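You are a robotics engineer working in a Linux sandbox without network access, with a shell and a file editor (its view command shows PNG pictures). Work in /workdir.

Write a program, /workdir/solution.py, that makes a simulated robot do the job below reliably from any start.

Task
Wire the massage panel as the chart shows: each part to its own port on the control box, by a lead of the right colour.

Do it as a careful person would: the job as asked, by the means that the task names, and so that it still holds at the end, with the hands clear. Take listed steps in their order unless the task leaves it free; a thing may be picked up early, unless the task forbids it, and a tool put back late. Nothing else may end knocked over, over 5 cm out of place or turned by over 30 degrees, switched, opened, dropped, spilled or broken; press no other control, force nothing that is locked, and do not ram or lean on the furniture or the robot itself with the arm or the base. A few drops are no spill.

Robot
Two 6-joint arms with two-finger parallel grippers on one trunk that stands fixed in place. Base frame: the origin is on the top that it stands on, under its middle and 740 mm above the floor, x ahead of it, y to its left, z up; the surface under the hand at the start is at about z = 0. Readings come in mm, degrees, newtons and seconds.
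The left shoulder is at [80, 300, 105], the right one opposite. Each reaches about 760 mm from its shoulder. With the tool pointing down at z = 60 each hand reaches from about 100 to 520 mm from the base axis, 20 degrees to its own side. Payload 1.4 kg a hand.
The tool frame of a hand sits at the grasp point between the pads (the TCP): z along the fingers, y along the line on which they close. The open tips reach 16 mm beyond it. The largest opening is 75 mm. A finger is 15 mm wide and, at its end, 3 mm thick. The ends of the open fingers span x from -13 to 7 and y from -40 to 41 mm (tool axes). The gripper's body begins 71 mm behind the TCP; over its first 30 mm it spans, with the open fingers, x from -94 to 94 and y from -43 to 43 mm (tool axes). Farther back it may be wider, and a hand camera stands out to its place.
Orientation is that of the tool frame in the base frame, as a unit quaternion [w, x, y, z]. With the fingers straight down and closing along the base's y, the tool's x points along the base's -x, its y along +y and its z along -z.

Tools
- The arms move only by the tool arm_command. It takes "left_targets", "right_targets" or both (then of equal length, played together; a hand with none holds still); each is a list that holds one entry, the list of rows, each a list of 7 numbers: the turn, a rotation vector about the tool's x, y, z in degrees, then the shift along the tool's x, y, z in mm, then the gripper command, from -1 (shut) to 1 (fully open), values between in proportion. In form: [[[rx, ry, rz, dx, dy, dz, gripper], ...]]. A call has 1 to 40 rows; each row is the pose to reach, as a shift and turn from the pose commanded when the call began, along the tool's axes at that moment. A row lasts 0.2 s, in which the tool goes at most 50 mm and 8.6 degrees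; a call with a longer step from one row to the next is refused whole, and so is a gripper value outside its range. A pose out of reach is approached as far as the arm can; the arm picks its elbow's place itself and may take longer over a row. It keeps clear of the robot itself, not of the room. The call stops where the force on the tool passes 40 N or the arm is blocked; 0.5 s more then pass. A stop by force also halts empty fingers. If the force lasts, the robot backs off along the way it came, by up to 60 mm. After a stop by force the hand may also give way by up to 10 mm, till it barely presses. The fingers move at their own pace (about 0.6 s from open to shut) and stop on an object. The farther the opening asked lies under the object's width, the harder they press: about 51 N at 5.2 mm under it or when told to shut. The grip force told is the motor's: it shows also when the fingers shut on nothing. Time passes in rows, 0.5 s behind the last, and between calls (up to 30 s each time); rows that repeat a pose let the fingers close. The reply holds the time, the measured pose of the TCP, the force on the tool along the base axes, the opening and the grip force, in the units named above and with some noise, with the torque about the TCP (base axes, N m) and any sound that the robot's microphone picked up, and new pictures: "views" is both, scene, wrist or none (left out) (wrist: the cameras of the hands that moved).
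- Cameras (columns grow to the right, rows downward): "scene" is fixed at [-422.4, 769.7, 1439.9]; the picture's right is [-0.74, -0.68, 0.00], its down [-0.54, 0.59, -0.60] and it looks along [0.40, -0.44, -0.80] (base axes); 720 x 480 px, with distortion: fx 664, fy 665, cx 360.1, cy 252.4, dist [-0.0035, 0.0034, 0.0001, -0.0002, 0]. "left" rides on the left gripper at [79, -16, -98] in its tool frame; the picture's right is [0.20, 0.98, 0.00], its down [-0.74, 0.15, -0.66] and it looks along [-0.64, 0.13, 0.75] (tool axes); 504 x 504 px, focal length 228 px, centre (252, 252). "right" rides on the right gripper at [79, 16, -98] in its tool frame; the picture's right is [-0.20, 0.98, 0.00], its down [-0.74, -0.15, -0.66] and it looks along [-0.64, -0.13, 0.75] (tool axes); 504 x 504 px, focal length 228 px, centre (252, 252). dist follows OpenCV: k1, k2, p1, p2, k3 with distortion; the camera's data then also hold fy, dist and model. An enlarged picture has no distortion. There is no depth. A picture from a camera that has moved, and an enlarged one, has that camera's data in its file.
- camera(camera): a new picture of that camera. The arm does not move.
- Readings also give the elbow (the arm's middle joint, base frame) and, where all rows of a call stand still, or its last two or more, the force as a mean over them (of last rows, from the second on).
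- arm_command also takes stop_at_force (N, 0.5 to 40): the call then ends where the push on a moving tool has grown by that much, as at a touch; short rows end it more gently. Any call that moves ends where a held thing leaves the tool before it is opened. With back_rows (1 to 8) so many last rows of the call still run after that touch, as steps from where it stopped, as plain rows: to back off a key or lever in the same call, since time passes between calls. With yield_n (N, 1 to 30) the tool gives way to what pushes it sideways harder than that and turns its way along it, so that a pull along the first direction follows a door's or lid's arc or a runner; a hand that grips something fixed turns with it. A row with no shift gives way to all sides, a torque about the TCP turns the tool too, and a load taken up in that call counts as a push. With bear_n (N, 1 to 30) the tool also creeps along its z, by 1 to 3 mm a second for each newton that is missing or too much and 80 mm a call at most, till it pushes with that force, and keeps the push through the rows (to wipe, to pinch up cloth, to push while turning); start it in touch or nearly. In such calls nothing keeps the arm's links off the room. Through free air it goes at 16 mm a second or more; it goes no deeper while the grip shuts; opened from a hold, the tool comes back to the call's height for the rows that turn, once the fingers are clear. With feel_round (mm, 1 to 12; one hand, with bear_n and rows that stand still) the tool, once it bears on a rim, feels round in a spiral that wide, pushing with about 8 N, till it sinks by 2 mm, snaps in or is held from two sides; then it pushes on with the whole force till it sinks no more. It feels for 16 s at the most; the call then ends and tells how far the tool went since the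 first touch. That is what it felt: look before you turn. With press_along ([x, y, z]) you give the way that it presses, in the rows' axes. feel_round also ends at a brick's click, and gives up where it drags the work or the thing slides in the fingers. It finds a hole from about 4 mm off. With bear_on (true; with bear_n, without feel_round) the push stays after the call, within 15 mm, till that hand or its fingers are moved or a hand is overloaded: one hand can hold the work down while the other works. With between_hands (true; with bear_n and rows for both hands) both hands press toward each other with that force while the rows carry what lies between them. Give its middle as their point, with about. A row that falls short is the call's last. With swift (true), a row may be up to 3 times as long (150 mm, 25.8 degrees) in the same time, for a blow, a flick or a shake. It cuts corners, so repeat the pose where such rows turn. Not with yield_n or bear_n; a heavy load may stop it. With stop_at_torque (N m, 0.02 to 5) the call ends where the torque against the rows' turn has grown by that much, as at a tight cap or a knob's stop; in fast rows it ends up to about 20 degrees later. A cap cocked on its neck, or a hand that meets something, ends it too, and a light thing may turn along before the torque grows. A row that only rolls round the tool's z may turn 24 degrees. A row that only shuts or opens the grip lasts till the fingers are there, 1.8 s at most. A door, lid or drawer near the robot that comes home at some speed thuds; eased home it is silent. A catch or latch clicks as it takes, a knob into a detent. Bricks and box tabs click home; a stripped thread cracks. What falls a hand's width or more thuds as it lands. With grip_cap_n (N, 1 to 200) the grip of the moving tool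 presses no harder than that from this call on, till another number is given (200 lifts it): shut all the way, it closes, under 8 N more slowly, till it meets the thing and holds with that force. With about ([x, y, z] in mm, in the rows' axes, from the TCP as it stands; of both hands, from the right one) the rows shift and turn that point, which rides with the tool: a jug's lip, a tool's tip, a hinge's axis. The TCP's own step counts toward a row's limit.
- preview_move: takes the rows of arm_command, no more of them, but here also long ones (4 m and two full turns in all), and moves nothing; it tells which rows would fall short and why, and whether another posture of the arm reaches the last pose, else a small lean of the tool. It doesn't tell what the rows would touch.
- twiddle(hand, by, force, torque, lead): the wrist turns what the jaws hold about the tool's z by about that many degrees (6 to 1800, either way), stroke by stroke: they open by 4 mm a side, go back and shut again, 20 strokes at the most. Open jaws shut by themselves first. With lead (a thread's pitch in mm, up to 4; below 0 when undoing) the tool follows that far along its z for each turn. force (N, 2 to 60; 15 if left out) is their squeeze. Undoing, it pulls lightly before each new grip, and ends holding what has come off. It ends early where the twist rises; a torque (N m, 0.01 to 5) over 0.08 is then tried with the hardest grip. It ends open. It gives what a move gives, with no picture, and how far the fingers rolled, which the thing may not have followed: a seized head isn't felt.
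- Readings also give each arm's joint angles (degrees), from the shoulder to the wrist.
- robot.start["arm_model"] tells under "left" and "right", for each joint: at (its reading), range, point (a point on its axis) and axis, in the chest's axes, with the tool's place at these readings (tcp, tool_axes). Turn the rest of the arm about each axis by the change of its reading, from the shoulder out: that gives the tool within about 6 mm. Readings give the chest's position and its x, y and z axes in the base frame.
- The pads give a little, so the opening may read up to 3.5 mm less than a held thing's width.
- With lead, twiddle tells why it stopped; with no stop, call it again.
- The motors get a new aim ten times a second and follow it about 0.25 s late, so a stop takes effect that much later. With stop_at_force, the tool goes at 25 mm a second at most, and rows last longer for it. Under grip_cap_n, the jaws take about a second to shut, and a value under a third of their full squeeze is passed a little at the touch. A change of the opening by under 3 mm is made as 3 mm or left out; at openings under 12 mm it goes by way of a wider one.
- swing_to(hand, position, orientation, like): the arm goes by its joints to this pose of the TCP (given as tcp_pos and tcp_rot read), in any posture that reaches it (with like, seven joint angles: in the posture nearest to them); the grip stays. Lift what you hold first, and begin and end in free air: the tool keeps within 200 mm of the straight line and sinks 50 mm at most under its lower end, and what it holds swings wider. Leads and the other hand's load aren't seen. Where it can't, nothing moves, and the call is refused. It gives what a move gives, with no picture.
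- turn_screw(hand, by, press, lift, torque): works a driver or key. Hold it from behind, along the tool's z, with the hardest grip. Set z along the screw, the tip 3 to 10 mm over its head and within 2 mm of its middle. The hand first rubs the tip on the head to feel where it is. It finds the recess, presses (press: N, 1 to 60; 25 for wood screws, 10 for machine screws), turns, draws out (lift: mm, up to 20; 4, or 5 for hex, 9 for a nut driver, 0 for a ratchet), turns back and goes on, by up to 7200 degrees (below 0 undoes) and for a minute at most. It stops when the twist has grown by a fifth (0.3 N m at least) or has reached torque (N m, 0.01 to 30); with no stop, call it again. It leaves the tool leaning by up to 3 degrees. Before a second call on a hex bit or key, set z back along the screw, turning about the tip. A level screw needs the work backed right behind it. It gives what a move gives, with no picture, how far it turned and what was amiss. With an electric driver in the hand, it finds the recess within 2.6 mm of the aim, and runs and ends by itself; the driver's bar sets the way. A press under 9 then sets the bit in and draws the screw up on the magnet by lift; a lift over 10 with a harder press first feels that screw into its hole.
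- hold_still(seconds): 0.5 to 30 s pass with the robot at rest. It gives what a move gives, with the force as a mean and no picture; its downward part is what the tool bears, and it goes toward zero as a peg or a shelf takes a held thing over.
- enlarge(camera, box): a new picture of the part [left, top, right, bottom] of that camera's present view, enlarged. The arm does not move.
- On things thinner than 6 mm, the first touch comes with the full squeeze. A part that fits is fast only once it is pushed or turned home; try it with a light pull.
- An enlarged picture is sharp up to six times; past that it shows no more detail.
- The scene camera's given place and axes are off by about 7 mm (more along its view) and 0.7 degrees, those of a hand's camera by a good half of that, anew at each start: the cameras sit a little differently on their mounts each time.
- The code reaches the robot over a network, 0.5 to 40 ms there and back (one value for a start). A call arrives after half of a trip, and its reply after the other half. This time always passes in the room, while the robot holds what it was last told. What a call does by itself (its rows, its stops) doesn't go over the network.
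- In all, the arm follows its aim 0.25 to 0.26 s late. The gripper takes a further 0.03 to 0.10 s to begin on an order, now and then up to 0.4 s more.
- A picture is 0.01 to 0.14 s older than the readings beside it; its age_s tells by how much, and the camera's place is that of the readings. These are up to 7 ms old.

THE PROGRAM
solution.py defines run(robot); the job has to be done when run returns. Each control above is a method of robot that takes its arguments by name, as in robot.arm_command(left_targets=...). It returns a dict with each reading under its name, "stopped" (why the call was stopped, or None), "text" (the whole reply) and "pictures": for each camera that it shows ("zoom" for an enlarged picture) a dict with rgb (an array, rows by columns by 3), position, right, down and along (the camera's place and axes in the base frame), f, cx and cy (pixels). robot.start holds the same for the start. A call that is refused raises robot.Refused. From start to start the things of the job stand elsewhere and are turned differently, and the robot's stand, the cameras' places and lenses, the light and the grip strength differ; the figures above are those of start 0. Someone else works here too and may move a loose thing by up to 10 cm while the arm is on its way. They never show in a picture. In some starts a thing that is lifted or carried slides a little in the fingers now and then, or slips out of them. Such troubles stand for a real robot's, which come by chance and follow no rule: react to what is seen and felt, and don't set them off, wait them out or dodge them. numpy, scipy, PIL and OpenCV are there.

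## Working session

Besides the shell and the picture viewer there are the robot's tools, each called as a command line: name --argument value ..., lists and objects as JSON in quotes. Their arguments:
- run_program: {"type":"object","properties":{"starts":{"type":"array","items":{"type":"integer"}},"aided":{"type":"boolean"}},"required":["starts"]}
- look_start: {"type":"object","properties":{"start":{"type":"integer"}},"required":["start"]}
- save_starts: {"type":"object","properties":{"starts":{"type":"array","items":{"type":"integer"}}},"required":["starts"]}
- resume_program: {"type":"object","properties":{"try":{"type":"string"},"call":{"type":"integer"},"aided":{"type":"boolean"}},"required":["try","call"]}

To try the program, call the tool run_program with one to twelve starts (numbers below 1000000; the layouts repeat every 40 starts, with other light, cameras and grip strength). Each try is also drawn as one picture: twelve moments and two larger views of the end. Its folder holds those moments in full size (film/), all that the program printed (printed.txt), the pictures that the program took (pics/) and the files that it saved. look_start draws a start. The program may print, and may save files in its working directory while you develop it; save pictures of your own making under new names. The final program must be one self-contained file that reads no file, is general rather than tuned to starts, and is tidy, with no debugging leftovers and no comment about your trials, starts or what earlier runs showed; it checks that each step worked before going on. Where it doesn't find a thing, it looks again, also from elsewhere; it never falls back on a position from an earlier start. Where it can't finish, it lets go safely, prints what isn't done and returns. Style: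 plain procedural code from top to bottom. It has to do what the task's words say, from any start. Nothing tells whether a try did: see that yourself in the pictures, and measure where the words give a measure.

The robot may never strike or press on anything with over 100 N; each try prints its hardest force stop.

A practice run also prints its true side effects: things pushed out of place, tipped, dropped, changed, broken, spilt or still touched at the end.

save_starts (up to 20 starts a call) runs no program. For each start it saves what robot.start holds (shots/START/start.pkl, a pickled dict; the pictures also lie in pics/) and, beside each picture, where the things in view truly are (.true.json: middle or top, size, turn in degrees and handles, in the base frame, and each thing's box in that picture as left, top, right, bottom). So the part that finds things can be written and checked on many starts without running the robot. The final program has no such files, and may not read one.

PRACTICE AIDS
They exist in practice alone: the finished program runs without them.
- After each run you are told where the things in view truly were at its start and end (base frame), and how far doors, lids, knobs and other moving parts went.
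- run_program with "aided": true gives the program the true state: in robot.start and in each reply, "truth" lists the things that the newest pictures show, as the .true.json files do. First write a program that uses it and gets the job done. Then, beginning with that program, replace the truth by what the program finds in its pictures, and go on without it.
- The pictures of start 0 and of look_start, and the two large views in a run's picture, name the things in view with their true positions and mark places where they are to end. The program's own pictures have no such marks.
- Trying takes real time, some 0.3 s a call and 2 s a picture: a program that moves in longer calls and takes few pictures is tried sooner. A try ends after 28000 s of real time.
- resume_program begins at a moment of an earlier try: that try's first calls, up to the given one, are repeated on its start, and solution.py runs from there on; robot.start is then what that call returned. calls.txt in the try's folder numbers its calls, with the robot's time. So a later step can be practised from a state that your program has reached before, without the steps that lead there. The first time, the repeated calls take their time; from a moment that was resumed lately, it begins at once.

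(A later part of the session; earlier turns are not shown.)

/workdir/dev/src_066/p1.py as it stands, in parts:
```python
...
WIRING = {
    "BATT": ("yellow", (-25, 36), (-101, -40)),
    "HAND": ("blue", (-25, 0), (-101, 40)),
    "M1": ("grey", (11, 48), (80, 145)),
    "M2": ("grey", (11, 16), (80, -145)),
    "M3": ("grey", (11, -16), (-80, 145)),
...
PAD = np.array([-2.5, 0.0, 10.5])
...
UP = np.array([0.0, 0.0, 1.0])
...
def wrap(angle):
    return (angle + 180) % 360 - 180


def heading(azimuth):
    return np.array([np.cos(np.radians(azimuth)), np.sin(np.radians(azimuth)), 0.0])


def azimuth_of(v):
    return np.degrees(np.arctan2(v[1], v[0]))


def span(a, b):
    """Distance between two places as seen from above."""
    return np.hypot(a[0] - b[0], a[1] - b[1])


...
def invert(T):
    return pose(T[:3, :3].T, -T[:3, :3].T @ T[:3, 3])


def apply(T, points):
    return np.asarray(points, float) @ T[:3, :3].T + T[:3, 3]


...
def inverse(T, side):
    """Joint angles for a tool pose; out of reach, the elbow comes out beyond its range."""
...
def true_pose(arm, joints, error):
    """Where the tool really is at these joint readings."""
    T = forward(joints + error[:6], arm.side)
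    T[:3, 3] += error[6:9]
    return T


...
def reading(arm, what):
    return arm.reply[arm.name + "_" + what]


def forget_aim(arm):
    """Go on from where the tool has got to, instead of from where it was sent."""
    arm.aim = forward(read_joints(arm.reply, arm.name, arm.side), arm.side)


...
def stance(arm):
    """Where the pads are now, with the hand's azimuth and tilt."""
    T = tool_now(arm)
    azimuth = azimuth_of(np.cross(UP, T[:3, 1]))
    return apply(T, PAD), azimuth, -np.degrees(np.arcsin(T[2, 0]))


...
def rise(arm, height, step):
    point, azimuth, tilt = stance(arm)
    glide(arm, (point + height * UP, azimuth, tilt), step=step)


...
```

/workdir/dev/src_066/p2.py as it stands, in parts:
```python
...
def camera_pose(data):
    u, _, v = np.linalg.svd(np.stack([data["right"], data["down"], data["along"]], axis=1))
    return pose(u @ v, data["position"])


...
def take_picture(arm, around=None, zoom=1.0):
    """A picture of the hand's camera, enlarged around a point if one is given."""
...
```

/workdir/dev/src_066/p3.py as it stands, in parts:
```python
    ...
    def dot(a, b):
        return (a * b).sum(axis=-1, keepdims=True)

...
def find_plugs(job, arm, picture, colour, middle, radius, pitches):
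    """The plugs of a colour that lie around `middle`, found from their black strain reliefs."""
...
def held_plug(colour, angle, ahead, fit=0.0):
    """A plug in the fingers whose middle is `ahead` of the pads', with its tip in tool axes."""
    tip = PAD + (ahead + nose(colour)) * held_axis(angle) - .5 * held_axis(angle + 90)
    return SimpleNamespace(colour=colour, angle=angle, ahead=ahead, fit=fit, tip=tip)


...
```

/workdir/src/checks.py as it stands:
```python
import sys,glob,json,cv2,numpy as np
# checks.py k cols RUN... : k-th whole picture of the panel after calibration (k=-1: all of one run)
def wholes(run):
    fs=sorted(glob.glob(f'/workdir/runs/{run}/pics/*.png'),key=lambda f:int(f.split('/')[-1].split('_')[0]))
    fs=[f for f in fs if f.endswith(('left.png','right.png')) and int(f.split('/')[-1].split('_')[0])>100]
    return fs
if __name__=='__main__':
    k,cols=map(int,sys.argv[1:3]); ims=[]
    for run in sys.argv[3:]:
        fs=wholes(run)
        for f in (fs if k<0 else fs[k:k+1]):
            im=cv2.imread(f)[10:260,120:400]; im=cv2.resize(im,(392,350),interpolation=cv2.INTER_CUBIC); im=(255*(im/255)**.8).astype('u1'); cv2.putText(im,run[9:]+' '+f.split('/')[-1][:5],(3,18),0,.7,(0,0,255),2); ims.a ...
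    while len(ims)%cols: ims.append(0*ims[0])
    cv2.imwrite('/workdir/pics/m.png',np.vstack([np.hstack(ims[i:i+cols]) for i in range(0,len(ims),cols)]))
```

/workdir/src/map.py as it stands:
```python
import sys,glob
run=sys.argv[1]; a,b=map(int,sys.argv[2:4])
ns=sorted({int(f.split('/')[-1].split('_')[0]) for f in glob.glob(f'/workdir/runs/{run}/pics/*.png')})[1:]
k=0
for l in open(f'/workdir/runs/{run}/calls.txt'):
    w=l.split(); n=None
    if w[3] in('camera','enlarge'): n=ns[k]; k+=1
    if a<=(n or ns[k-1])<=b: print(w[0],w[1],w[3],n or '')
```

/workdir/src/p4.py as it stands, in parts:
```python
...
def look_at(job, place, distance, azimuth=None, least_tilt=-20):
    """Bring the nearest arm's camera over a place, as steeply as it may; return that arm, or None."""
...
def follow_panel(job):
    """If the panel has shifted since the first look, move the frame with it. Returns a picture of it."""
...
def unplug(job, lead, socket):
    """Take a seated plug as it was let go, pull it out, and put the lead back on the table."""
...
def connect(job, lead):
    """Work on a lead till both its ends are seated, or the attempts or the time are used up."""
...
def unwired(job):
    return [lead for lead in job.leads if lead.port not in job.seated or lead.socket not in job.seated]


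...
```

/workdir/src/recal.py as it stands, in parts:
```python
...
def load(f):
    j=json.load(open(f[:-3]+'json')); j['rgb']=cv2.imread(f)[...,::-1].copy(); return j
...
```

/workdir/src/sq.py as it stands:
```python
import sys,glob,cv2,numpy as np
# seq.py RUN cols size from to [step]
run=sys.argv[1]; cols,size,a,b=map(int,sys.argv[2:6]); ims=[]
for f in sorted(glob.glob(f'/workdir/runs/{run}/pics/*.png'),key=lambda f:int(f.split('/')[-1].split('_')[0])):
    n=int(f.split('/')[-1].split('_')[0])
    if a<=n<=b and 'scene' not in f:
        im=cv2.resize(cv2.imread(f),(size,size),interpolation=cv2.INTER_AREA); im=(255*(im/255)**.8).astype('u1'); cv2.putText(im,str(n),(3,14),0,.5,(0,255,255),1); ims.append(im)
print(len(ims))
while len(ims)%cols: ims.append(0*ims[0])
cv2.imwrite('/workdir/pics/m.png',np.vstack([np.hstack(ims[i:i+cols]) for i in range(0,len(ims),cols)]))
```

run_program --starts '[254,255,257,258,260,261,262,264,267,291,339,343]'

```text
start 254: the program ran to its end; ended at 1132 s after 823 calls; force stops 0; side effects: none; picture: runs/066_start254/film.png
truly, at the start (base frame, mm): grey lead middle [356.0, 253.0, 3.0]; grey plug middle [212.0, 253.0, 6.0], turned -90.0 degrees; grey plug middle [500.0, 253.0, 6.0], turned -90.0 degrees; grey lead middle [356.0, -187.0, 3.0]; grey plug middle [212.0, -187.0, 6.0], turned -90.0 degrees; grey plug middle [500.0, -187.0, 6.0], turned -90.0 degrees; grey lead middle [378.0, 373.0, 3.0]; grey plug middle [235.0, 387.0, 6.0], turned -95.0 degrees; grey plug middle [521.0, 359.0, 6.0], turned -95.0 degrees; grey lead middle [322.0, -277.0, 3.0]; grey plug middle [180.0, -254.0, 6.0], turned -99.0 degrees; grey plug middle [464.0, -301.0, 6.0], turned -99.0 degrees; red lead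 middle [356.0, 291.0, 3.0]; red plug middle [212.0, 291.0, 6.0], turned -90.0 degrees; red plug middle [500.0, 291.0, 6.0], turned -90.0 degrees; blue lead middle [356.0, -225.0, 3.0]
truly, at the end (base frame, mm): grey lead middle [406.0, 141.0, 65.0]; grey plug middle [392.0, 81.0, 48.0], turned -10.0 degrees; grey plug middle [461.0, 178.0, 47.0], turned -16.0 degrees; grey lead middle [368.0, 106.0, 77.0]; grey plug middle [392.0, 17.0, 47.0], turned -2.0 degrees; grey plug middle [301.0, 178.0, 48.0], turned 29.0 degrees; grey lead middle [411.0, -34.0, 56.0]; grey plug middle [392.0, 49.0, 47.0], turned -162.0 degrees; grey plug middle [461.0, -112.0, 48.0], turned -69.0 degrees; grey lead middle [379.0, -80.0, 80.0]; grey plug middle [392.0, -16.0, 48.0], turned -140.0 degrees; grey plug middle [301.0, -112.0, 48.0], turned 137.0 degrees; red lead middle [426.0, 12.0, 58.0]; red plug middle [356.0, -3.0, 47.0], turned -169.0 degrees; red plug middle [476.0, 33.0, 48.0], turned 157.0 degrees; blue lead middle [339.0, 81.0, 63.0]
All seven parts are wired.

start 255: the program ran to its end; ended at 1137 s after 826 calls; force stops 0; side effects: none; picture: runs/066_start255/film.png
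truly, at the start (base frame, mm): grey lead middle [391.0, 288.0, 3.0]; grey plug middle [248.0, 288.0, 6.0], turned -90.0 degrees; grey plug middle [535.0, 288.0, 6.0], turned -90.0 degrees; grey lead middle [391.0, -152.0, 3.0]; grey plug middle [248.0, -152.0, 6.0], turned -90.0 degrees; grey plug middle [535.0, -152.0, 6.0], turned -90.0 degrees; grey lead middle [317.0, 373.0, 3.0]; grey plug middle [176.0, 346.0, 6.0], turned -79.0 degrees; grey plug middle [458.0, 401.0, 6.0], turned -79.0 degrees; grey lead middle [360.0, -271.0, 3.0]; grey plug middle [216.0, -265.0, 6.0], turned -93.0 degrees; grey plug middle [504.0, -278.0, 6.0], turned -93.0 degrees; red lead middle [391.0, 326.0, 3.0]; red plug middle [248.0, 326.0, 6.0], turned -90.0 degrees; red plug middle [535.0, 326.0, 6.0], turned -90.0 degrees; blue lead middle [384.0, -188.0, 3.0]
truly, at the end (base frame, mm): grey lead middle [442.0, 172.0, 63.0]; grey plug middle [427.0, 116.0, 48.0], turned -9.0 degrees; grey plug middle [496.0, 213.0, 47.0], turned -16.0 degrees; grey lead middle [404.0, 139.0, 78.0]; grey plug middle [428.0, 52.0, 47.0], turned -11.0 degrees; grey plug middle [336.0, 213.0, 47.0], turned 30.0 degrees; grey lead middle [473.0, 10.0, 63.0]; grey plug middle [427.0, 84.0, 47.0], turned -160.0 degrees; grey plug middle [496.0, -76.0, 48.0], turned 173.0 degrees; grey lead middle [416.0, -43.0, 81.0]; grey plug middle [427.0, 20.0, 47.0], turned -120.0 degrees; grey plug middle [337.0, -77.0, 47.0], turned 137.0 degrees; red lead middle [468.0, 43.0, 56.0]; red plug middle [391.0, 32.0, 47.0], turned -169.0 degrees; red plug middle [511.0, 68.0, 47.0], turned 147.0 degrees; blue lead middle [378.0, 116.0, 67.0]
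M1: the fingers missed the plug.
All seven parts are wired.

start 257: the program ran to its end; ended at 1104 s after 799 calls; force stops 1, the hardest at 40 N; side effects: none; picture: runs/066_start257/film.png
truly, at the start (base frame, mm): grey lead middle [356.0, 253.0, 3.0]; grey plug middle [212.0, 253.0, 6.0], turned -90.0 degrees; grey plug middle [500.0, 253.0, 6.0], turned -90.0 degrees; grey lead middle [356.0, -187.0, 3.0]; grey plug middle [212.0, -187.0, 6.0], turned -90.0 degrees; grey plug middle [500.0, -187.0, 6.0], turned -90.0 degrees; grey lead middle [397.0, 362.0, 3.0]; grey plug middle [255.0, 341.0, 6.0], turned -81.0 degrees; grey plug middle [539.0, 384.0, 6.0], turned -81.0 degrees; grey lead middle [401.0, -297.0, 3.0]; grey plug middle [258.0, -283.0, 6.0], turned -96.0 degrees; grey plug middle [544.0, -311.0, 6.0], turned -96.0 degrees; red lead middle [356.0, 291.0, 3.0]; red plug middle [212.0, 291.0, 6.0], turned -90.0 degrees; red plug middle [500.0, 291.0, 6.0], turned -90.0 degrees; blue lead middle [355.0, -236.0, 3.0]
truly, at the end (base frame, mm): grey lead middle [411.0, 139.0, 72.0]; grey plug middle [392.0, 81.0, 47.0], turned -20.0 degrees; grey plug middle [461.0, 178.0, 47.0], turned -17.0 degrees; grey lead middle [367.0, 105.0, 79.0]; grey plug middle [392.0, 17.0, 47.0], turned -1.0 degrees; grey plug middle [301.0, 178.0, 47.0], turned 30.0 degrees; grey lead middle [415.0, -35.0, 63.0]; grey plug middle [392.0, 49.0, 47.0], turned -161.0 degrees; grey plug middle [461.0, -112.0, 48.0], turned -69.0 degrees; grey lead middle [372.0, -83.0, 76.0]; grey plug middle [392.0, -15.0, 48.0], turned -151.0 degrees; grey plug middle [301.0, -112.0, 47.0], turned 136.0 degrees; red lead middle [432.0, 20.0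, 60.0]; red plug middle [356.0, -3.0, 48.0], turned -169.0 degrees; red plug middle [476.0, 33.0, 48.0], turned 166.0 degrees; blue lead middle [342.0, 80.0, 66.0]
All seven parts are wired.

start 258: the program ran to its end; ended at 1109 s after 785 calls; force stops 0; side effects: none; picture: runs/066_start258/film.png
truly, at the start (base frame, mm): grey lead middle [356.0, 253.0, 3.0]; grey plug middle [212.0, 253.0, 6.0], turned -90.0 degrees; grey plug middle [500.0, 253.0, 6.0], turned -90.0 degrees; grey lead middle [356.0, -187.0, 3.0]; grey plug middle [500.0, -187.0, 6.0], turned -90.0 degrees; grey lead middle [398.0, 367.0, 3.0]; grey plug middle [257.0, 337.0, 6.0], turned -78.0 degrees; grey plug middle [538.0, 396.0, 6.0], turned -78.0 degrees; grey lead middle [337.0, -284.0, 3.0]; grey plug middle [197.0, -252.0, 6.0], turned -103.0 degrees; grey plug middle [477.0, -316.0, 6.0], turned -103.0 degrees; red lead middle [356.0, 291.0, 3.0]; red plug middle [212.0, 291.0, 6.0], turned -90.0 degrees; red plug middle [500.0, 291.0, 6.0], turned -90.0 degrees; blue lead middle [356.0, -225.0, 3.0]; blue plug middle [210.0, -225.0, 6.0], turned -90.0 degrees
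truly, at the end (base frame, mm): grey lead middle [404.0, 142.0, 67.0]; grey plug middle [392.0, 81.0, 47.0], turned -10.0 degrees; grey plug middle [461.0, 178.0, 47.0], turned -17.0 degrees; grey lead middle [358.0, 105.0, 69.0]; grey plug middle [392.0, 17.0, 47.0], turned 1.0 degrees; grey plug middle [301.0, 178.0, 47.0], turned 29.0 degrees; grey lead middle [435.0, -25.0, 61.0]; grey plug middle [392.0, 49.0, 47.0], turned -159.0 degrees; grey plug middle [461.0, -112.0, 47.0], turned -158.0 degrees; grey lead middle [380.0, -81.0, 84.0]; grey plug middle [392.0, -15.0, 48.0], turned -150.0 degrees; grey plug middle [301.0, -112.0, 48.0], turned 137.0 degrees; red lead middle [429.0, 16.0, 57.0]; red plug middle [355.0, -3.0, 48.0], turned -170.0 degrees; red plug middle [476.0, 33.0, 48.0], turned 167.0 degrees; blue lead middle [342.0, 80.0, 65.0]
All seven parts are wired.

start 260: the program ran to its end; ended at 1235 s after 846 calls; force stops 0; side effects: none; picture: runs/066_start260/film.png
truly, at the start (base frame, mm): grey lead middle [356.0, 253.0, 3.0]; grey plug middle [212.0, 253.0, 6.0], turned -90.0 degrees; grey plug middle [500.0, 253.0, 6.0], turned -90.0 degrees; grey lead middle [356.0, -187.0, 3.0]; grey plug middle [500.0, -187.0, 6.0], turned -90.0 degrees; grey lead middle [384.0, 338.0, 3.0]; grey plug middle [244.0, 370.0, 6.0], turned -103.0 degrees; grey plug middle [525.0, 306.0, 6.0], turned -103.0 degrees; grey lead middle [311.0, -290.0, 3.0]; grey plug middle [454.0, -300.0, 6.0], turned -94.0 degrees; red lead middle [356.0, 291.0, 3.0]; red plug middle [212.0, 291.0, 6.0], turned -90.0 degrees; red plug middle [500.0, 291.0, 6.0], turned -90.0 degrees; blue lead middle [377.0, -221.0, 3.0]; blue plug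 middle [523.0, -216.0, 6.0], turned -88.0 degrees; yellow lead middle [186.0, -2.0, 3.0]
truly, at the end (base frame, mm): grey lead middle [403.0, 142.0, 68.0]; grey plug middle [392.0, 81.0, 48.0], turned -10.0 degrees; grey plug middle [461.0, 178.0, 47.0], turned -17.0 degrees; grey lead middle [357.0, 105.0, 67.0]; grey plug middle [392.0, 17.0, 47.0], turned 1.0 degrees; grey plug middle [301.0, 178.0, 47.0], turned 29.0 degrees; grey lead middle [412.0, -38.0, 60.0]; grey plug middle [392.0, 49.0, 47.0], turned -160.0 degrees; grey plug middle [461.0, -112.0, 48.0], turned -68.0 degrees; grey lead middle [375.0, -83.0, 76.0]; grey plug middle [392.0, -15.0, 47.0], turned -150.0 degrees; grey plug middle [301.0, -112.0, 47.0], turned 137.0 degrees; red lead middle [429.0, 20.0, 59.0]; red plug middle [355.0, -3.0, 47.0], turned -170.0 degrees; red plug middle [476.0, 33.0, 47.0], turned 167.0 degrees; blue lead middle [339.0, 81.0, 64.0]
M1: the fingers missed the plug.
All seven parts are wired.

start 261: the program ran to its end; ended at 1237 s after 840 calls; force stops 0; side effects: none; picture: runs/066_start261/film.png
truly, at the start (base frame, mm): grey lead middle [356.0, 253.0, 3.0]; grey plug middle [212.0, 253.0, 6.0], turned -90.0 degrees; grey plug middle [500.0, 253.0, 6.0], turned -90.0 degrees; grey lead middle [356.0, -187.0, 3.0]; grey plug middle [212.0, -187.0, 6.0], turned -90.0 degrees; grey plug middle [500.0, -187.0, 6.0], turned -90.0 degrees; grey lead middle [291.0, 361.0, 3.0]; grey plug middle [435.0, 357.0, 6.0], turned -92.0 degrees; grey lead middle [339.0, -311.0, 3.0]; grey plug middle [481.0, -288.0, 6.0], turned -80.0 degrees; red lead middle [340.0, 284.0, 3.0]; red plug middle [196.0, 283.0, 6.0], turned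 -90.0 degrees; red plug middle [484.0, 284.0, 6.0], turned -90.0 degrees; blue lead middle [372.0, -234.0, 3.0]; blue plug middle [227.0, -227.0, 6.0], turned -93.0 degrees; blue plug middle [518.0, -242.0, 6.0], turned -93.0 degrees
truly, at the end (base frame, mm): grey lead middle [401.0, 143.0, 58.0]; grey plug middle [392.0, 81.0, 47.0], turned -9.0 degrees; grey plug middle [461.0, 178.0, 48.0], turned -15.0 degrees; grey lead middle [433.0, -26.0, 65.0]; grey plug middle [392.0, 49.0, 47.0], turned -91.0 degrees; grey plug middle [461.0, -112.0, 47.0], turned -68.0 degrees; grey lead middle [366.0, -73.0, 64.0]; grey plug middle [392.0, -15.0, 48.0], turned -160.0 degrees; grey plug middle [301.0, -112.0, 47.0], turned -133.0 degrees; grey lead middle [347.0, 96.0, 93.0]; grey plug middle [392.0, 17.0, 47.0], turned 1.0 degrees; grey plug middle [301.0, 178.0, 47.0], turned -60.0 degrees; red lead middle [429.0, 12.0, 56.0]; red plug middle [355.0, -3.0, 48.0], turned -169.0 degrees; red plug middle [476.0, 33.0, 47.0], turned 167.0 degrees; blue lead middle [340.0, 79.0, 64.0]
All seven parts are wired.

start 262: the program ran to its end; ended at 1002 s after 684 calls; force stops 0; side effects: none; picture: runs/066_start262/film.png
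truly, at the start (base frame, mm): grey lead middle [356.0, 253.0, 3.0]; grey plug middle [212.0, 253.0, 6.0], turned -90.0 degrees; grey plug middle [500.0, 253.0, 6.0], turned -90.0 degrees; grey lead middle [356.0, -187.0, 3.0]; grey plug middle [500.0, -187.0, 6.0], turned -90.0 degrees; grey lead middle [397.0, 326.0, 3.0]; grey plug middle [255.0, 346.0, 6.0], turned -98.0 degrees; grey plug middle [539.0, 305.0, 6.0], turned -98.0 degrees; grey lead middle [290.0, -289.0, 3.0]; grey plug middle [432.0, -312.0, 6.0], turned -99.0 degrees; red lead middle [356.0, 291.0, 3.0]; red plug middle [212.0, 291.0, 6.0], turned -90.0 degrees; red plug middle [500.0, 291.0, 6.0], turned -90.0 degrees; blue lead middle [369.0, -270.0, 3.0]; blue plug middle [229.0, -231.0, 6.0], turned -106.0 degrees; blue plug middle [510.0, -310.0, 6.0], turned -106.0 degrees
truly, at the end (base frame, mm): grey lead middle [458.0, 192.0, 69.0]; grey plug middle [398.0, 172.0, 47.0], turned -72.0 degrees; grey plug middle [517.0, 179.0, 47.0], turned -67.0 degrees; grey lead middle [273.0, -195.0, 4.0]; grey plug middle [203.0, -247.0, 8.0], turned 146.0 degrees; grey plug middle [408.0, -153.0, 6.0], turned -108.0 degrees; grey lead middle [147.0, -187.0, 8.0]; grey plug middle [116.0, -203.0, 13.0], turned -142.0 degrees; grey plug middle [240.0, -236.0, 10.0], turned 25.0 degrees; grey lead middle [290.0, -288.0, 3.0]; grey plug middle [148.0, -266.0, 6.0], turned -99.0 degrees; grey plug middle [432.0, -312.0, 6.0], turned -99.0 degrees; red lead middle [381.0, 338.0, 3.0]; red plug middle [248.0, 304.0, 6.0], turned -63.0 degrees; red plug middle [508.0, 296.0, 6.0], turned -128.0 degrees; blue lead middle [366.0, 210.0, 67.0]
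M3: the free end can't be had.
M3: the plug sits badly in the fingers.
M3: the panel is not to be recognised.
M3: the panel is not to be recognised.
M3: the panel is not to be recognised.
Stopped: the work can't be taken up again.
Not wired: M3, HEAT, M4.

start 264: the program ran to its end; ended at 1113 s after 793 calls; force stops 0; side effects: none; picture: runs/066_start264/film.png
truly, at the start (base frame, mm): grey lead middle [391.0, 288.0, 3.0]; grey plug middle [248.0, 288.0, 6.0], turned -90.0 degrees; grey plug middle [535.0, 288.0, 6.0], turned -90.0 degrees; grey lead middle [391.0, -152.0, 3.0]; grey plug middle [248.0, -152.0, 6.0], turned -90.0 degrees; grey plug middle [535.0, -152.0, 6.0], turned -90.0 degrees; grey lead middle [392.0, 377.0, 3.0]; grey plug middle [249.0, 381.0, 6.0], turned -92.0 degrees; grey plug middle [536.0, 373.0, 6.0], turned -92.0 degrees; grey lead middle [431.0, -217.0, 3.0]; grey plug middle [288.0, -237.0, 6.0], turned -82.0 degrees; grey plug middle [573.0, -197.0, 6.0], turned -82.0 degrees; red lead middle [391.0, 326.0, 3.0]; red plug middle [248.0, 326.0, 6.0], turned -90.0 degrees; red plug middle [535.0, 326.0, 6.0], turned -90.0 degrees; blue lead middle [391.0, -190.0, 3.0]
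truly, at the end (base frame, mm): grey lead middle [435.0, 174.0, 68.0]; grey plug middle [427.0, 116.0, 47.0], turned 2.0 degrees; grey plug middle [496.0, 213.0, 47.0], turned -15.0 degrees; grey lead middle [404.0, 140.0, 81.0]; grey plug middle [428.0, 52.0, 47.0], turned -2.0 degrees; grey plug middle [336.0, 213.0, 47.0], turned 29.0 degrees; grey lead middle [475.0, 10.0, 64.0]; grey plug middle [427.0, 84.0, 47.0], turned -160.0 degrees; grey plug middle [496.0, -76.0, 48.0], turned 163.0 degrees; grey lead middle [416.0, -44.0, 80.0]; grey plug middle [427.0, 20.0, 47.0], turned -120.0 degrees; grey plug middle [336.0, -77.0, 47.0], turned 138.0 degrees; red lead middle [468.0, 42.0, 56.0]; red plug middle [391.0, 32.0, 47.0], turned -169.0 degrees; red plug middle [511.0, 68.0, 48.0], turned 147.0 degrees; blue lead middle [372.0, 119.0, 67.0]
All seven parts are wired.

start 267: the program ran to its end; ended at 1126 s after 822 calls; force stops 0; side effects: none; picture: runs/066_start267/film.png
truly, at the start (base frame, mm): grey lead middle [356.0, 253.0, 3.0]; grey plug middle [212.0, 253.0, 6.0], turned -90.0 degrees; grey plug middle [500.0, 253.0, 6.0], turned -90.0 degrees; grey lead middle [356.0, -187.0, 3.0]; grey plug middle [212.0, -187.0, 6.0], turned -90.0 degrees; grey plug middle [500.0, -187.0, 6.0], turned -90.0 degrees; grey lead middle [353.0, 358.0, 3.0]; grey plug middle [211.0, 340.0, 6.0], turned -83.0 degrees; grey plug middle [496.0, 376.0, 6.0], turned -83.0 degrees; grey lead middle [404.0, -279.0, 3.0]; grey plug middle [261.0, -268.0, 6.0], turned -94.0 degrees; grey plug middle [547.0, -290.0, 6.0], turned -94.0 degrees; red lead middle [335.0, 297.0, 3.0]; red plug middle [192.0, 305.0, 6.0], turned -93.0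 degrees; red plug middle [479.0, 289.0, 6.0], turned -93.0 degrees; blue lead middle [344.0, -222.0, 3.0]
truly, at the end (base frame, mm): grey lead middle [409.0, 141.0, 72.0]; grey plug middle [392.0, 81.0, 47.0], turned -20.0 degrees; grey plug middle [461.0, 178.0, 47.0], turned -17.0 degrees; grey lead middle [357.0, 104.0, 66.0]; grey plug middle [392.0, 17.0, 47.0], turned 1.0 degrees; grey plug middle [301.0, 178.0, 47.0], turned 29.0 degrees; grey lead middle [435.0, -25.0, 60.0]; grey plug middle [392.0, 49.0, 47.0], turned -160.0 degrees; grey plug middle [461.0, -112.0, 47.0], turned -157.0 degrees; grey lead middle [378.0, -80.0, 80.0]; grey plug middle [392.0, -15.0, 47.0], turned -150.0 degrees; grey plug middle [301.0, -112.0, 47.0], turned 137.0 degrees; red lead middle [428.0, 16.0, 59.0]; red plug middle [356.0, -3.0, 47.0], turned -169.0 degrees; red plug middle [476.0, 33.0, 48.0], turned 176.0 degrees; blue lead middle [343.0, 82.0, 70.0]
All seven parts are wired.

start 291: the program ran to its end; ended at 1155 s after 829 calls; force stops 0; side effects: none; picture: runs/066_start291/film.png
truly, at the start (base frame, mm): grey lead middle [356.0, 253.0, 3.0]; grey plug middle [500.0, 253.0, 6.0], turned -90.0 degrees; grey lead middle [356.0, -187.0, 3.0]; grey plug middle [212.0, -187.0, 6.0], turned -90.0 degrees; grey plug middle [500.0, -187.0, 6.0], turned -90.0 degrees; grey lead middle [386.0, 364.0, 3.0]; grey plug middle [244.0, 341.0, 6.0], turned -81.0 degrees; grey plug middle [528.0, 386.0, 6.0], turned -81.0 degrees; grey lead middle [341.0, -308.0, 3.0]; grey plug middle [205.0, -260.0, 6.0], turned -110.0 degrees; grey plug middle [476.0, -357.0, 6.0], turned -110.0 degrees; red lead middle [356.0, 291.0, 3.0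]; red plug middle [212.0, 291.0, 6.0], turned -90.0 degrees; red plug middle [500.0, 291.0, 6.0], turned -90.0 degrees; blue lead middle [342.0, -221.0, 3.0]; blue plug middle [196.0, -215.0, 6.0], turned -92.0 degrees
truly, at the end (base frame, mm): grey lead middle [412.0, 138.0, 61.0]; grey plug middle [392.0, 81.0, 47.0], turned -20.0 degrees; grey plug middle [461.0, 178.0, 48.0], turned -16.0 degrees; grey lead middle [368.0, 105.0, 75.0]; grey plug middle [392.0, 17.0, 48.0], turned -2.0 degrees; grey plug middle [301.0, 178.0, 47.0], turned 29.0 degrees; grey lead middle [435.0, -25.0, 62.0]; grey plug middle [392.0, 49.0, 47.0], turned -161.0 degrees; grey plug middle [461.0, -112.0, 47.0], turned -158.0 degrees; grey lead middle [381.0, -83.0, 89.0]; grey plug middle [392.0, -15.0, 48.0], turned -129.0 degrees; grey plug middle [302.0, -112.0, 48.0], turned 136.0 degrees; red lead middle [427.0, 14.0, 56.0]; red plug middle [356.0, -3.0, 47.0], turned -169.0 degrees; red plug middle [476.0, 33.0, 47.0], turned 167.0 degrees; blue lead middle [339.0, 81.0, 63.0]
All seven parts are wired.

start 339: the program ran to its end; ended at 1102 s after 797 calls; force stops 0; side effects: none; picture: runs/066_start339/film.png
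truly, at the start (base frame, mm): grey lead middle [356.0, 606.0, 3.0]; grey plug middle [212.0, 606.0, 6.0], turned -90.0 degrees; grey plug middle [500.0, 606.0, 6.0], turned -90.0 degrees; grey lead middle [364.0, 164.0, 3.0]; grey plug middle [221.0, 159.0, 6.0], turned -88.0 degrees; grey plug middle [508.0, 168.0, 6.0], turned -88.0 degrees; grey lead middle [379.0, 676.0, 3.0]; grey plug middle [236.0, 688.0, 6.0], turned -95.0 degrees; grey plug middle [522.0, 663.0, 6.0], turned -95.0 degrees; grey lead middle [434.0, 70.0, 3.0]; grey plug middle [293.0, 41.0, 6.0], turned -79.0 degrees; grey plug middle [575.0, 98.0, 6.0], turned -79.0 degrees; red lead middle [356.0, 645.0, 3.0]; red plug middle [212.0, 644.0, 6.0], turned -90.0 degrees; red plug middle [500.0, 644.0, 6.0], turned -90.0 degrees; blue lead middle [343.0, 97.0, 3.0]
truly, at the end (base frame, mm): grey lead middle [438.0, 331.0, 65.0]; grey plug middle [392.0, 403.0, 48.0], turned -158.0 degrees; grey plug middle [461.0, 242.0, 47.0], turned -167.0 degrees; grey lead middle [450.0, 487.0, 64.0]; grey plug middle [392.0, 434.0, 47.0], turned -167.0 degrees; grey plug middle [461.0, 531.0, 47.0], turned 46.0 degrees; grey lead middle [337.0, 435.0, 82.0]; grey plug middle [392.0, 370.0, 47.0], turned -161.0 degrees; grey plug middle [301.0, 531.0, 48.0], turned 30.0 degrees; grey lead middle [365.0, 274.0, 67.0]; grey plug middle [392.0, 338.0, 47.0], turned -160.0 degrees; grey plug middle [301.0, 241.0, 47.0], turned 136.0 degrees; red lead middle [422.0, 337.0, 86.0]; red plug middle [356.0, 350.0, 48.0], turned -169.0 degrees; red plug middle [476.0, 386.0, 47.0], turned -2.0 degrees; blue lead middle [309.0, 425.0, 66.0]
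All seven parts are wired.

start 343: the program ran to its end; ended at 1088 s after 808 calls; force stops 0; side effects: none; picture: runs/066_start343/film.png
truly, at the start (base frame, mm): grey lead middle [356.0, 606.0, 3.0]; grey plug middle [212.0, 606.0, 6.0], turned -90.0 degrees; grey plug middle [500.0, 606.0, 6.0], turned -90.0 degrees; grey lead middle [356.0, 166.0, 3.0]; grey plug middle [212.0, 166.0, 6.0], turned -90.0 degrees; grey plug middle [500.0, 166.0, 6.0], turned -90.0 degrees; grey lead middle [297.0, 705.0, 3.0]; grey plug middle [154.0, 722.0, 6.0], turned -97.0 degrees; grey plug middle [439.0, 688.0, 6.0], turned -97.0 degrees; grey lead middle [266.0, 58.0, 3.0]; grey plug middle [123.0, 62.0, 6.0], turned -92.0 degrees; grey plug middle [410.0, 54.0, 6.0], turned -92.0 degrees; red lead middle [344.0, 652.0, 3.0]; red plug middle [200.0, 650.0, 6.0], turned -89.0 degrees; red plug middle [488.0, 653.0, 6.0], turned -89.0 degrees; blue lead middle [347.0, 111.0, 3.0]
truly, at the end (base frame, mm): grey lead middle [336.0, 435.0, 82.0]; grey plug middle [392.0, 370.0, 47.0], turned -160.0 degrees; grey plug middle [301.0, 531.0, 47.0], turned 30.0 degrees; grey lead middle [445.0, 485.0, 61.0]; grey plug middle [392.0, 434.0, 48.0], turned -177.0 degrees; grey plug middle [461.0, 531.0, 47.0], turned 37.0 degrees; grey lead middle [371.0, 272.0, 69.0]; grey plug middle [392.0, 338.0, 47.0], turned -160.0 degrees; grey plug middle [301.0, 241.0, 47.0], turned 137.0 degrees; grey lead middle [427.0, 325.0, 63.0]; grey plug middle [392.0, 402.0, 48.0], turned -159.0 degrees; grey plug middle [461.0, 242.0, 47.0], turned -177.0 degrees; red lead middle [423.0, 336.0, 83.0]; red plug middle [356.0, 350.0, 48.0], turned -169.0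 degrees; red plug middle [476.0, 386.0, 47.0], turned 8.0 degrees; blue lead middle [314.0, 421.0, 62.0]
All seven parts are wired.
```

```bash
cd /workdir/src; cmp ../solution.py ../dev/final_066.py && echo same; ls ../runs/066_start262/pics | grep -E "(left|right).png" | sort -n | awk -F_ '$1>100' | tr '\n' ' '; python3 checks.py -1 5 066_start262; python3 -c "
import cv2;im=cv2.imread('/workdir/pics/m.png');print(im.shape);cv2.imwrite('/workdir/pics/m1.png',cv2.resize(im[:700],None,fx=.75,fy=.75,interpolation=cv2.INTER_AREA))"
```

```text
same
177_left.png 179_left.png 293_left.png 396_left.png 506_left.png 585_left.png 626_left.png 630_right.png 632_right.png 714_right.png 716_right.png 718_right.png 724_right.png 726_right.png 728_right.png 734_right.png 736_right.png 738_right.png (1400, 1960, 3)
```

View /workdir/pics/m1.png

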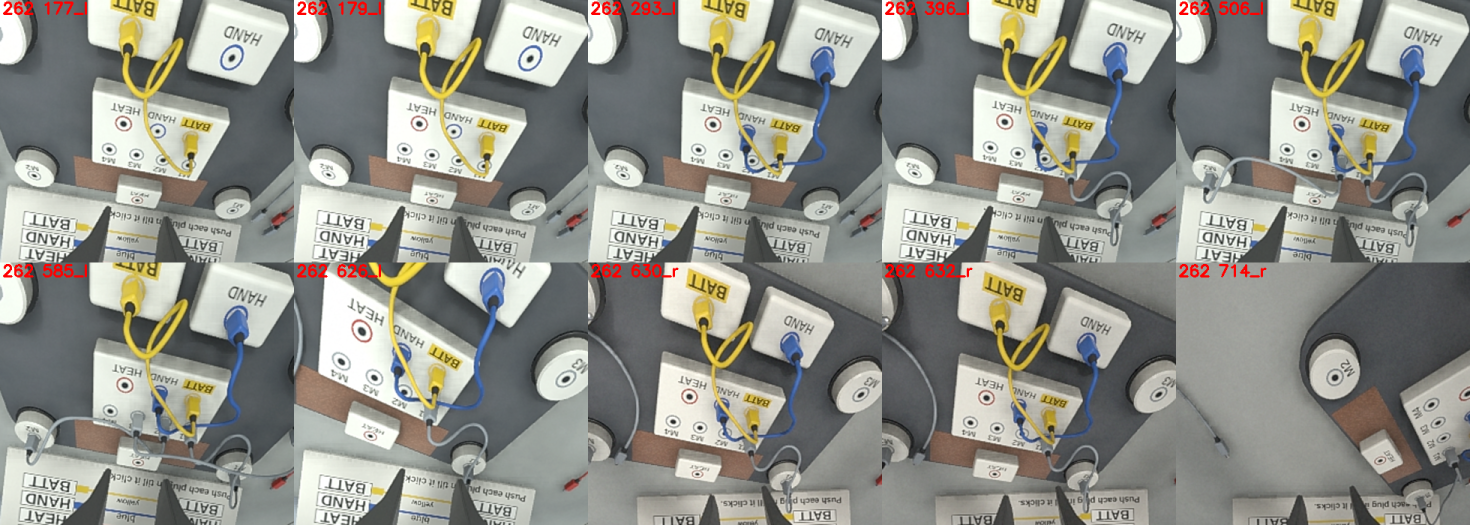

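```bash
cd /workdir/src; python3 sq.py 066_start262 6 270 540 572; cp ../pics/m.png ../pics/m1.png; python3 map.py 066_start262 603 630 | tr '\n' ';'; ls ../runs/066_start262 ../runs/066_start262/film; python3 recal.py 066_start262 left | tail -1 | cut -c100-250;  python3 recal.py 066_start262 right | tail -1 | cut -c100-250
```

```text
8
552 778.3 enlarge 603;553 783.8 arm_command ;554 784.7 arm_command ;555 789.2 arm_command ;556 792.1 arm_command ;557 793.2 arm_command ;558 793.9 arm_command ;559 794.6 arm_command ;560 796.0 arm_command ;561 799.1 arm_command ;562 803.8 arm_command ;563 808.4 arm_command ;564 809.1 arm_command ;565 813.6 arm_command ;566 816.1 arm_command ;567 817.3 arm_command ;568 820.8 arm_command ;569 822.3 arm_command ;570 823.6 arm_command ;571 826.1 arm_command ;572 829.1 arm_command ;573 832.8 arm_command ;574 832.8 camera 626;575 837.1 arm_command ;576 838.4 arm_command ;577 842.2 arm_command ;578 842.3 camera 630;579 844.0 arm_command ;../runs/066_start262:
calls.txt
film
film.png
pics
printed.txt
solution.py

../runs/066_start262/film:
00_0s.png
01_38s.png
02_78s.png
03_113s.png
04_170s.png
05_243s.png
06_339s.png
07_473s.png
08_655s.png
09_768s.png
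10_900s.png
11_1002s.png
True [   0.5    0.     0.2   -0.8   -0.8    3.5 -386.6  -35.1   -2.8   -0.1    0.1   -0.1   -8.7    2.7    1.4]
True [   0.1   -0.     0.1   -1.5   -0.2    1.2 -387.9  -32.6   -2.7    0.2    0.5    0.4    5.8   -5.7   -5.8]
```

View /workdir/pics/m1.png

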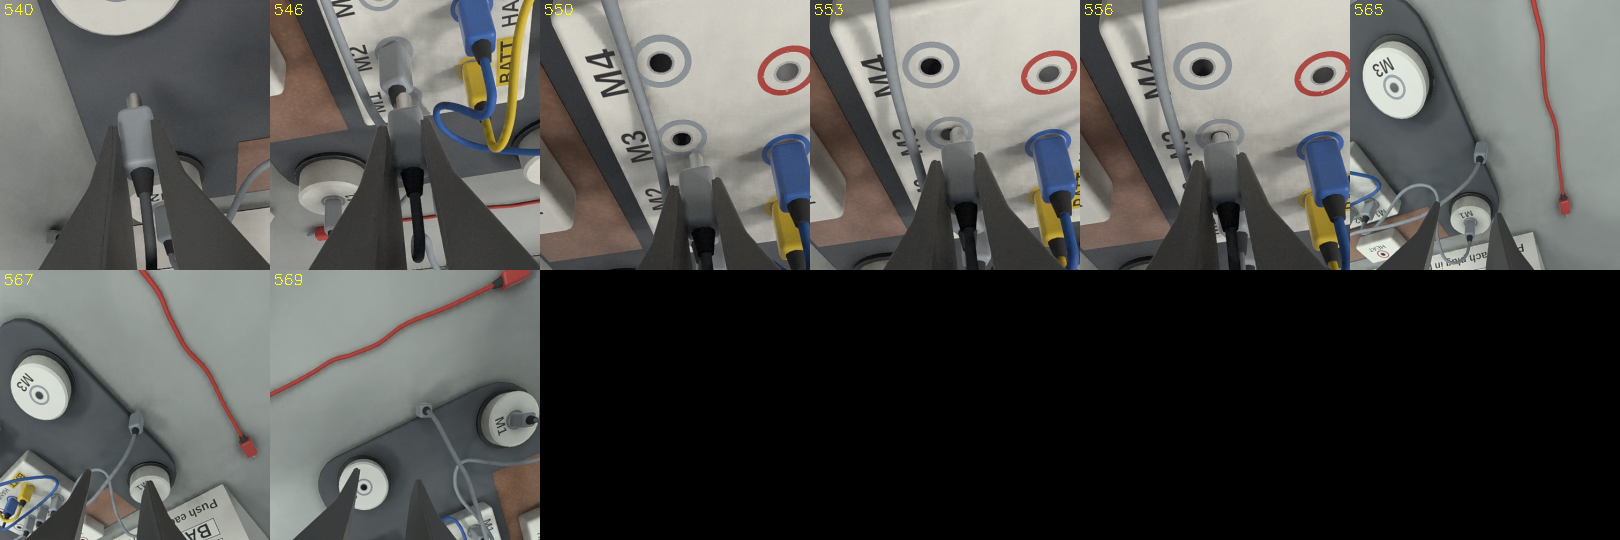

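```bash
cd /workdir/src; cat > up_test.py <<'E'


import pickle, json
np.set_printoptions(precision=1, suppress=True, linewidth=170, legacy='1.25')
show=lambda p:p and (p.centre.round(1),round(p.azimuth),round(p.pitch),p.roll,round(p.fit,2))
def note(*a):
    if a[0] in ('pick',): print('pick',show(a[1]),a[2] and (round(a[2].azimuth),a[2].tilt,a[2].gap,a[2].back))
    if a[0]==' side': print('side',show(a[1]),show(a[2]))
    if a[0] in ('  gap',): print(*a)
def peek(*a): pass
def checkpoint(*a): pass
def FORCE(lead): return False
def make_job(robot):
    arms = []
    for name in ('left','right'):
        arm = pickle.load(open(f'/workdir/dev/arm_066_start262_{name}.pkl', 'rb')); arm.robot, arm.reply = robot, robot.start
        arm.grip = 2 * reading(arm, 'finger_gap') / 75 - 1; forget_aim(arm); arms.append(arm)
    leads = [SimpleNamespace(name=name, colour=colour, port=port, socket=socket, spot=None, home={}, lost_at=[], tries=0, searches=0)
             for name, (colour, port, socket) in WIRING.items()]
    job = SimpleNamespace(arms=arms, busy=None, leads=leads, seated={k: None for l in leads[:4] for k in (l.port,l.socket)}, missed=[], abandoned=[], room=np.eye(4), first_seen=None)
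    job.busy = min(arms, key=lambda a: span(stance(a)[0], (0, 0))); print('busy', job.busy.name, [stance(a)[0] for a in arms])
    lead = leads[4]; lead.spot = np.array([-10, 199, 15.])
    data = json.load(open('/workdir/runs/066_start262/pics/556_zoom.json'))
    T = true_pose(arm, inverse(camera_pose(data) @ invert(arm.mount), arm.side), arm.error)
    az = azimuth_of(np.cross(T[:3, 1], UP)); tilt = np.degrees(np.arccos(-T[2, 2]))
    if np.dot(heading(az), T[:3, 0]) < 0: az = wrap(az + 180)
    job.seated[lead.port] = SimpleNamespace(arm=arm, stance=(apply(T, PAD) - 9 * UP, az, tilt), held=held_plug('grey', tilt - 2, 3), misses=0)
    print(job.seated[lead.port].stance)
    return job, lead
def run(robot):
    global lay_down
    job, lead = make_job(robot)
    if MODE == 'data':
        for azimuth in (150, 100, 190):
            arm = look_at(job, lead.spot, 240, azimuth, 20)
            if arm: print(azimuth, stance(arm)[1:], [show(p) for p in find_plugs(job, arm, take_picture(arm, lead.spot, 2.1), 'grey', lead.spot, 100, (50, 65, 80))])
    if MODE in ('data', 'unplug'):
        def lay_down(job, arm, lead):
            for k in range(3):
                print(stance(arm), reading(arm, 'finger_gap'), reading(arm, 'wrist_force')); take_picture(arm, stance(arm)[0], 2); rise(arm, 25, 8)
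        unplug(job, lead, lead.port)
    if MODE == 'lead':
        follow_panel(job); connect(job, lead); print([l.name for l in unwired(job)])
E
cat p1.py p2.py p3.py p4.py up_test.py > ../solution.py; echo "MODE='data'" >> ../solution.py; python3 -m py_compile ../solution.py; grep -n "^def stance\b" -A8 p2.py p1.py; grep -n "^def hand_pose" -A8 p1.py p2.py; grep -n "^def viewing" -A10 p2.py
```

```text
p1.py:329:def stance(arm):
p1.py-330-    """Where the pads are now, with the hand's azimuth and tilt."""
p1.py-331-    T = tool_now(arm)
p1.py-332-    azimuth = azimuth_of(np.cross(UP, T[:3, 1]))
p1.py-333-    return apply(T, PAD), azimuth, -np.degrees(np.arcsin(T[2, 0]))
p1.py-334-
p1.py-335-
p1.py-336-def twist(arm, point, azimuth):
p1.py-337-    """How far the hand is turned from the middle of the wrist's range."""
p1.py:122:def hand_pose(point, azimuth, tilt, held=PAD):
p1.py-123-    """Tool pose that has the tool's point `held` at `point`.
p1.py-124-
p1.py-125-    The fingers point down, the camera stands toward `azimuth`, and `tilt` lowers the camera.
p1.py-126-    """
p1.py-127-    R = turn(2, azimuth) @ turn(1, tilt) @ turn(0, 180)
p1.py-128-    return pose(R, np.asarray(point, float) - R @ held)
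p1.py-129-
p1.py-130-
81:def viewing(arm, target, distance, azimuth, tilt, past=(40, 0, 25)):
82-    """The stance in which the camera sees the target beyond the tool's point `past`."""
83-    eye = arm.mount[:3, 3]
84-    return stance_for(target, azimuth, tilt, eye + distance * unit(past - eye))
85-
86-
87-# ---------------------------------------------------------------- panel and calibration
88-
89-def find_holes(picture, middle, size):
90-    """Places of the empty sockets around `middle`: dark holes in a ring on white."""
91-    grain, half = .5, 21
```

resume_program --try "066_start262" --call 552

```text
start 262: the program ran to its end; ended at 816 s after 21 calls; force stops 0; side effects: lead motor b a is still touched; lead motor c is still touched; lead motor c a does not stay where it was left; picture: runs/067_start262/film.png
truly, at the start (base frame, mm): grey lead middle [356.0, 253.0, 3.0]; grey plug middle [212.0, 253.0, 6.0], turned -90.0 degrees; grey plug middle [500.0, 253.0, 6.0], turned -90.0 degrees; grey lead middle [356.0, -187.0, 3.0]; grey plug middle [500.0, -187.0, 6.0], turned -90.0 degrees; grey lead middle [397.0, 326.0, 3.0]; grey plug middle [255.0, 346.0, 6.0], turned -98.0 degrees; grey plug middle [539.0, 305.0, 6.0], turned -98.0 degrees; grey lead middle [290.0, -289.0, 3.0]; grey plug middle [432.0, -312.0, 6.0], turned -99.0 degrees; red lead middle [356.0, 291.0, 3.0]; red plug middle [212.0, 291.0, 6.0], turned -90.0 degrees; red plug middle [500.0, 291.0, 6.0], turned -90.0 degrees; blue lead middle [369.0, -270.0, 3.0]; blue plug middle [229.0, -231.0, 6.0], turned -106.0 degrees; blue plug middle [510.0, -310.0, 6.0], turned -106.0 degrees
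truly, at the end (base frame, mm): grey lead middle [423.0, 125.0, 69.0]; grey plug middle [398.0, 67.0, 47.0], turned -23.0 degrees; grey plug middle [472.0, 160.0, 48.0], turned -19.0 degrees; grey lead middle [384.0, 82.0, 123.0]; grey plug middle [387.0, 12.0, 164.0], turned 0.0 degrees; grey plug middle [373.0, 184.0, 25.0], turned -9.0 degrees; grey lead middle [412.0, -42.0, 130.0]; grey plug middle [371.0, 23.0, 114.0], turned -152.0 degrees; grey plug middle [456.0, -129.0, 47.0], turned -70.0 degrees; grey lead middle [290.0, -289.0, 3.0]; grey plug middle [148.0, -266.0, 6.0], turned -99.0 degrees; grey plug middle [432.0, -312.0, 6.0], turned -99.0 degrees; red lead middle [359.0, 293.0, 3.0]; red plug middle [215.0, 291.0, 6.0], turned -89.0 degrees; red plug middle [503.0, 291.0, 6.0], turned -91.0 degrees; blue lead middle [348.0, 68.0, 67.0]
busy left [array([ 67.1,  -7.2, 133.3]), array([ -94.1, -467.1,  226.6])]
(array([ 10.8, -19.1,  50.5]), -90.04308336960793, 17.094633633254787)
150 (150.2941696714742, 19.51228516497386) []
100 (99.98550078803896, 20.299141567748915) [(array([ -0.7, 192.2,  21.5]), 310, 83, 0, 0.56)]
190 (-170.30021789966344, 19.867088891706324) [(array([-88.3, 147.2,  56. ]), 3, 69, 0, 0.65)]
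(array([  6.7, -19.2,  98. ]), -90.15264235694151, 17.3087378768422) 11.7 [-0.8, -0.1, -3.2]
(array([  7. , -14. , 115.4]), -89.57580885677136, 17.371188164019987) 11.5 [-1.1, 2.5, -13.9]
(array([  5.2, -20. , 146.5]), -90.06082562486327, 18.78717260263528) 11.7 [-2.0, -1.5, -2.1]
```

```bash
cd /workdir/src; cp ../dev/final_066.py ../solution.py; python3 sq.py 067_start262 3 420 604 700
```

```text
7
```

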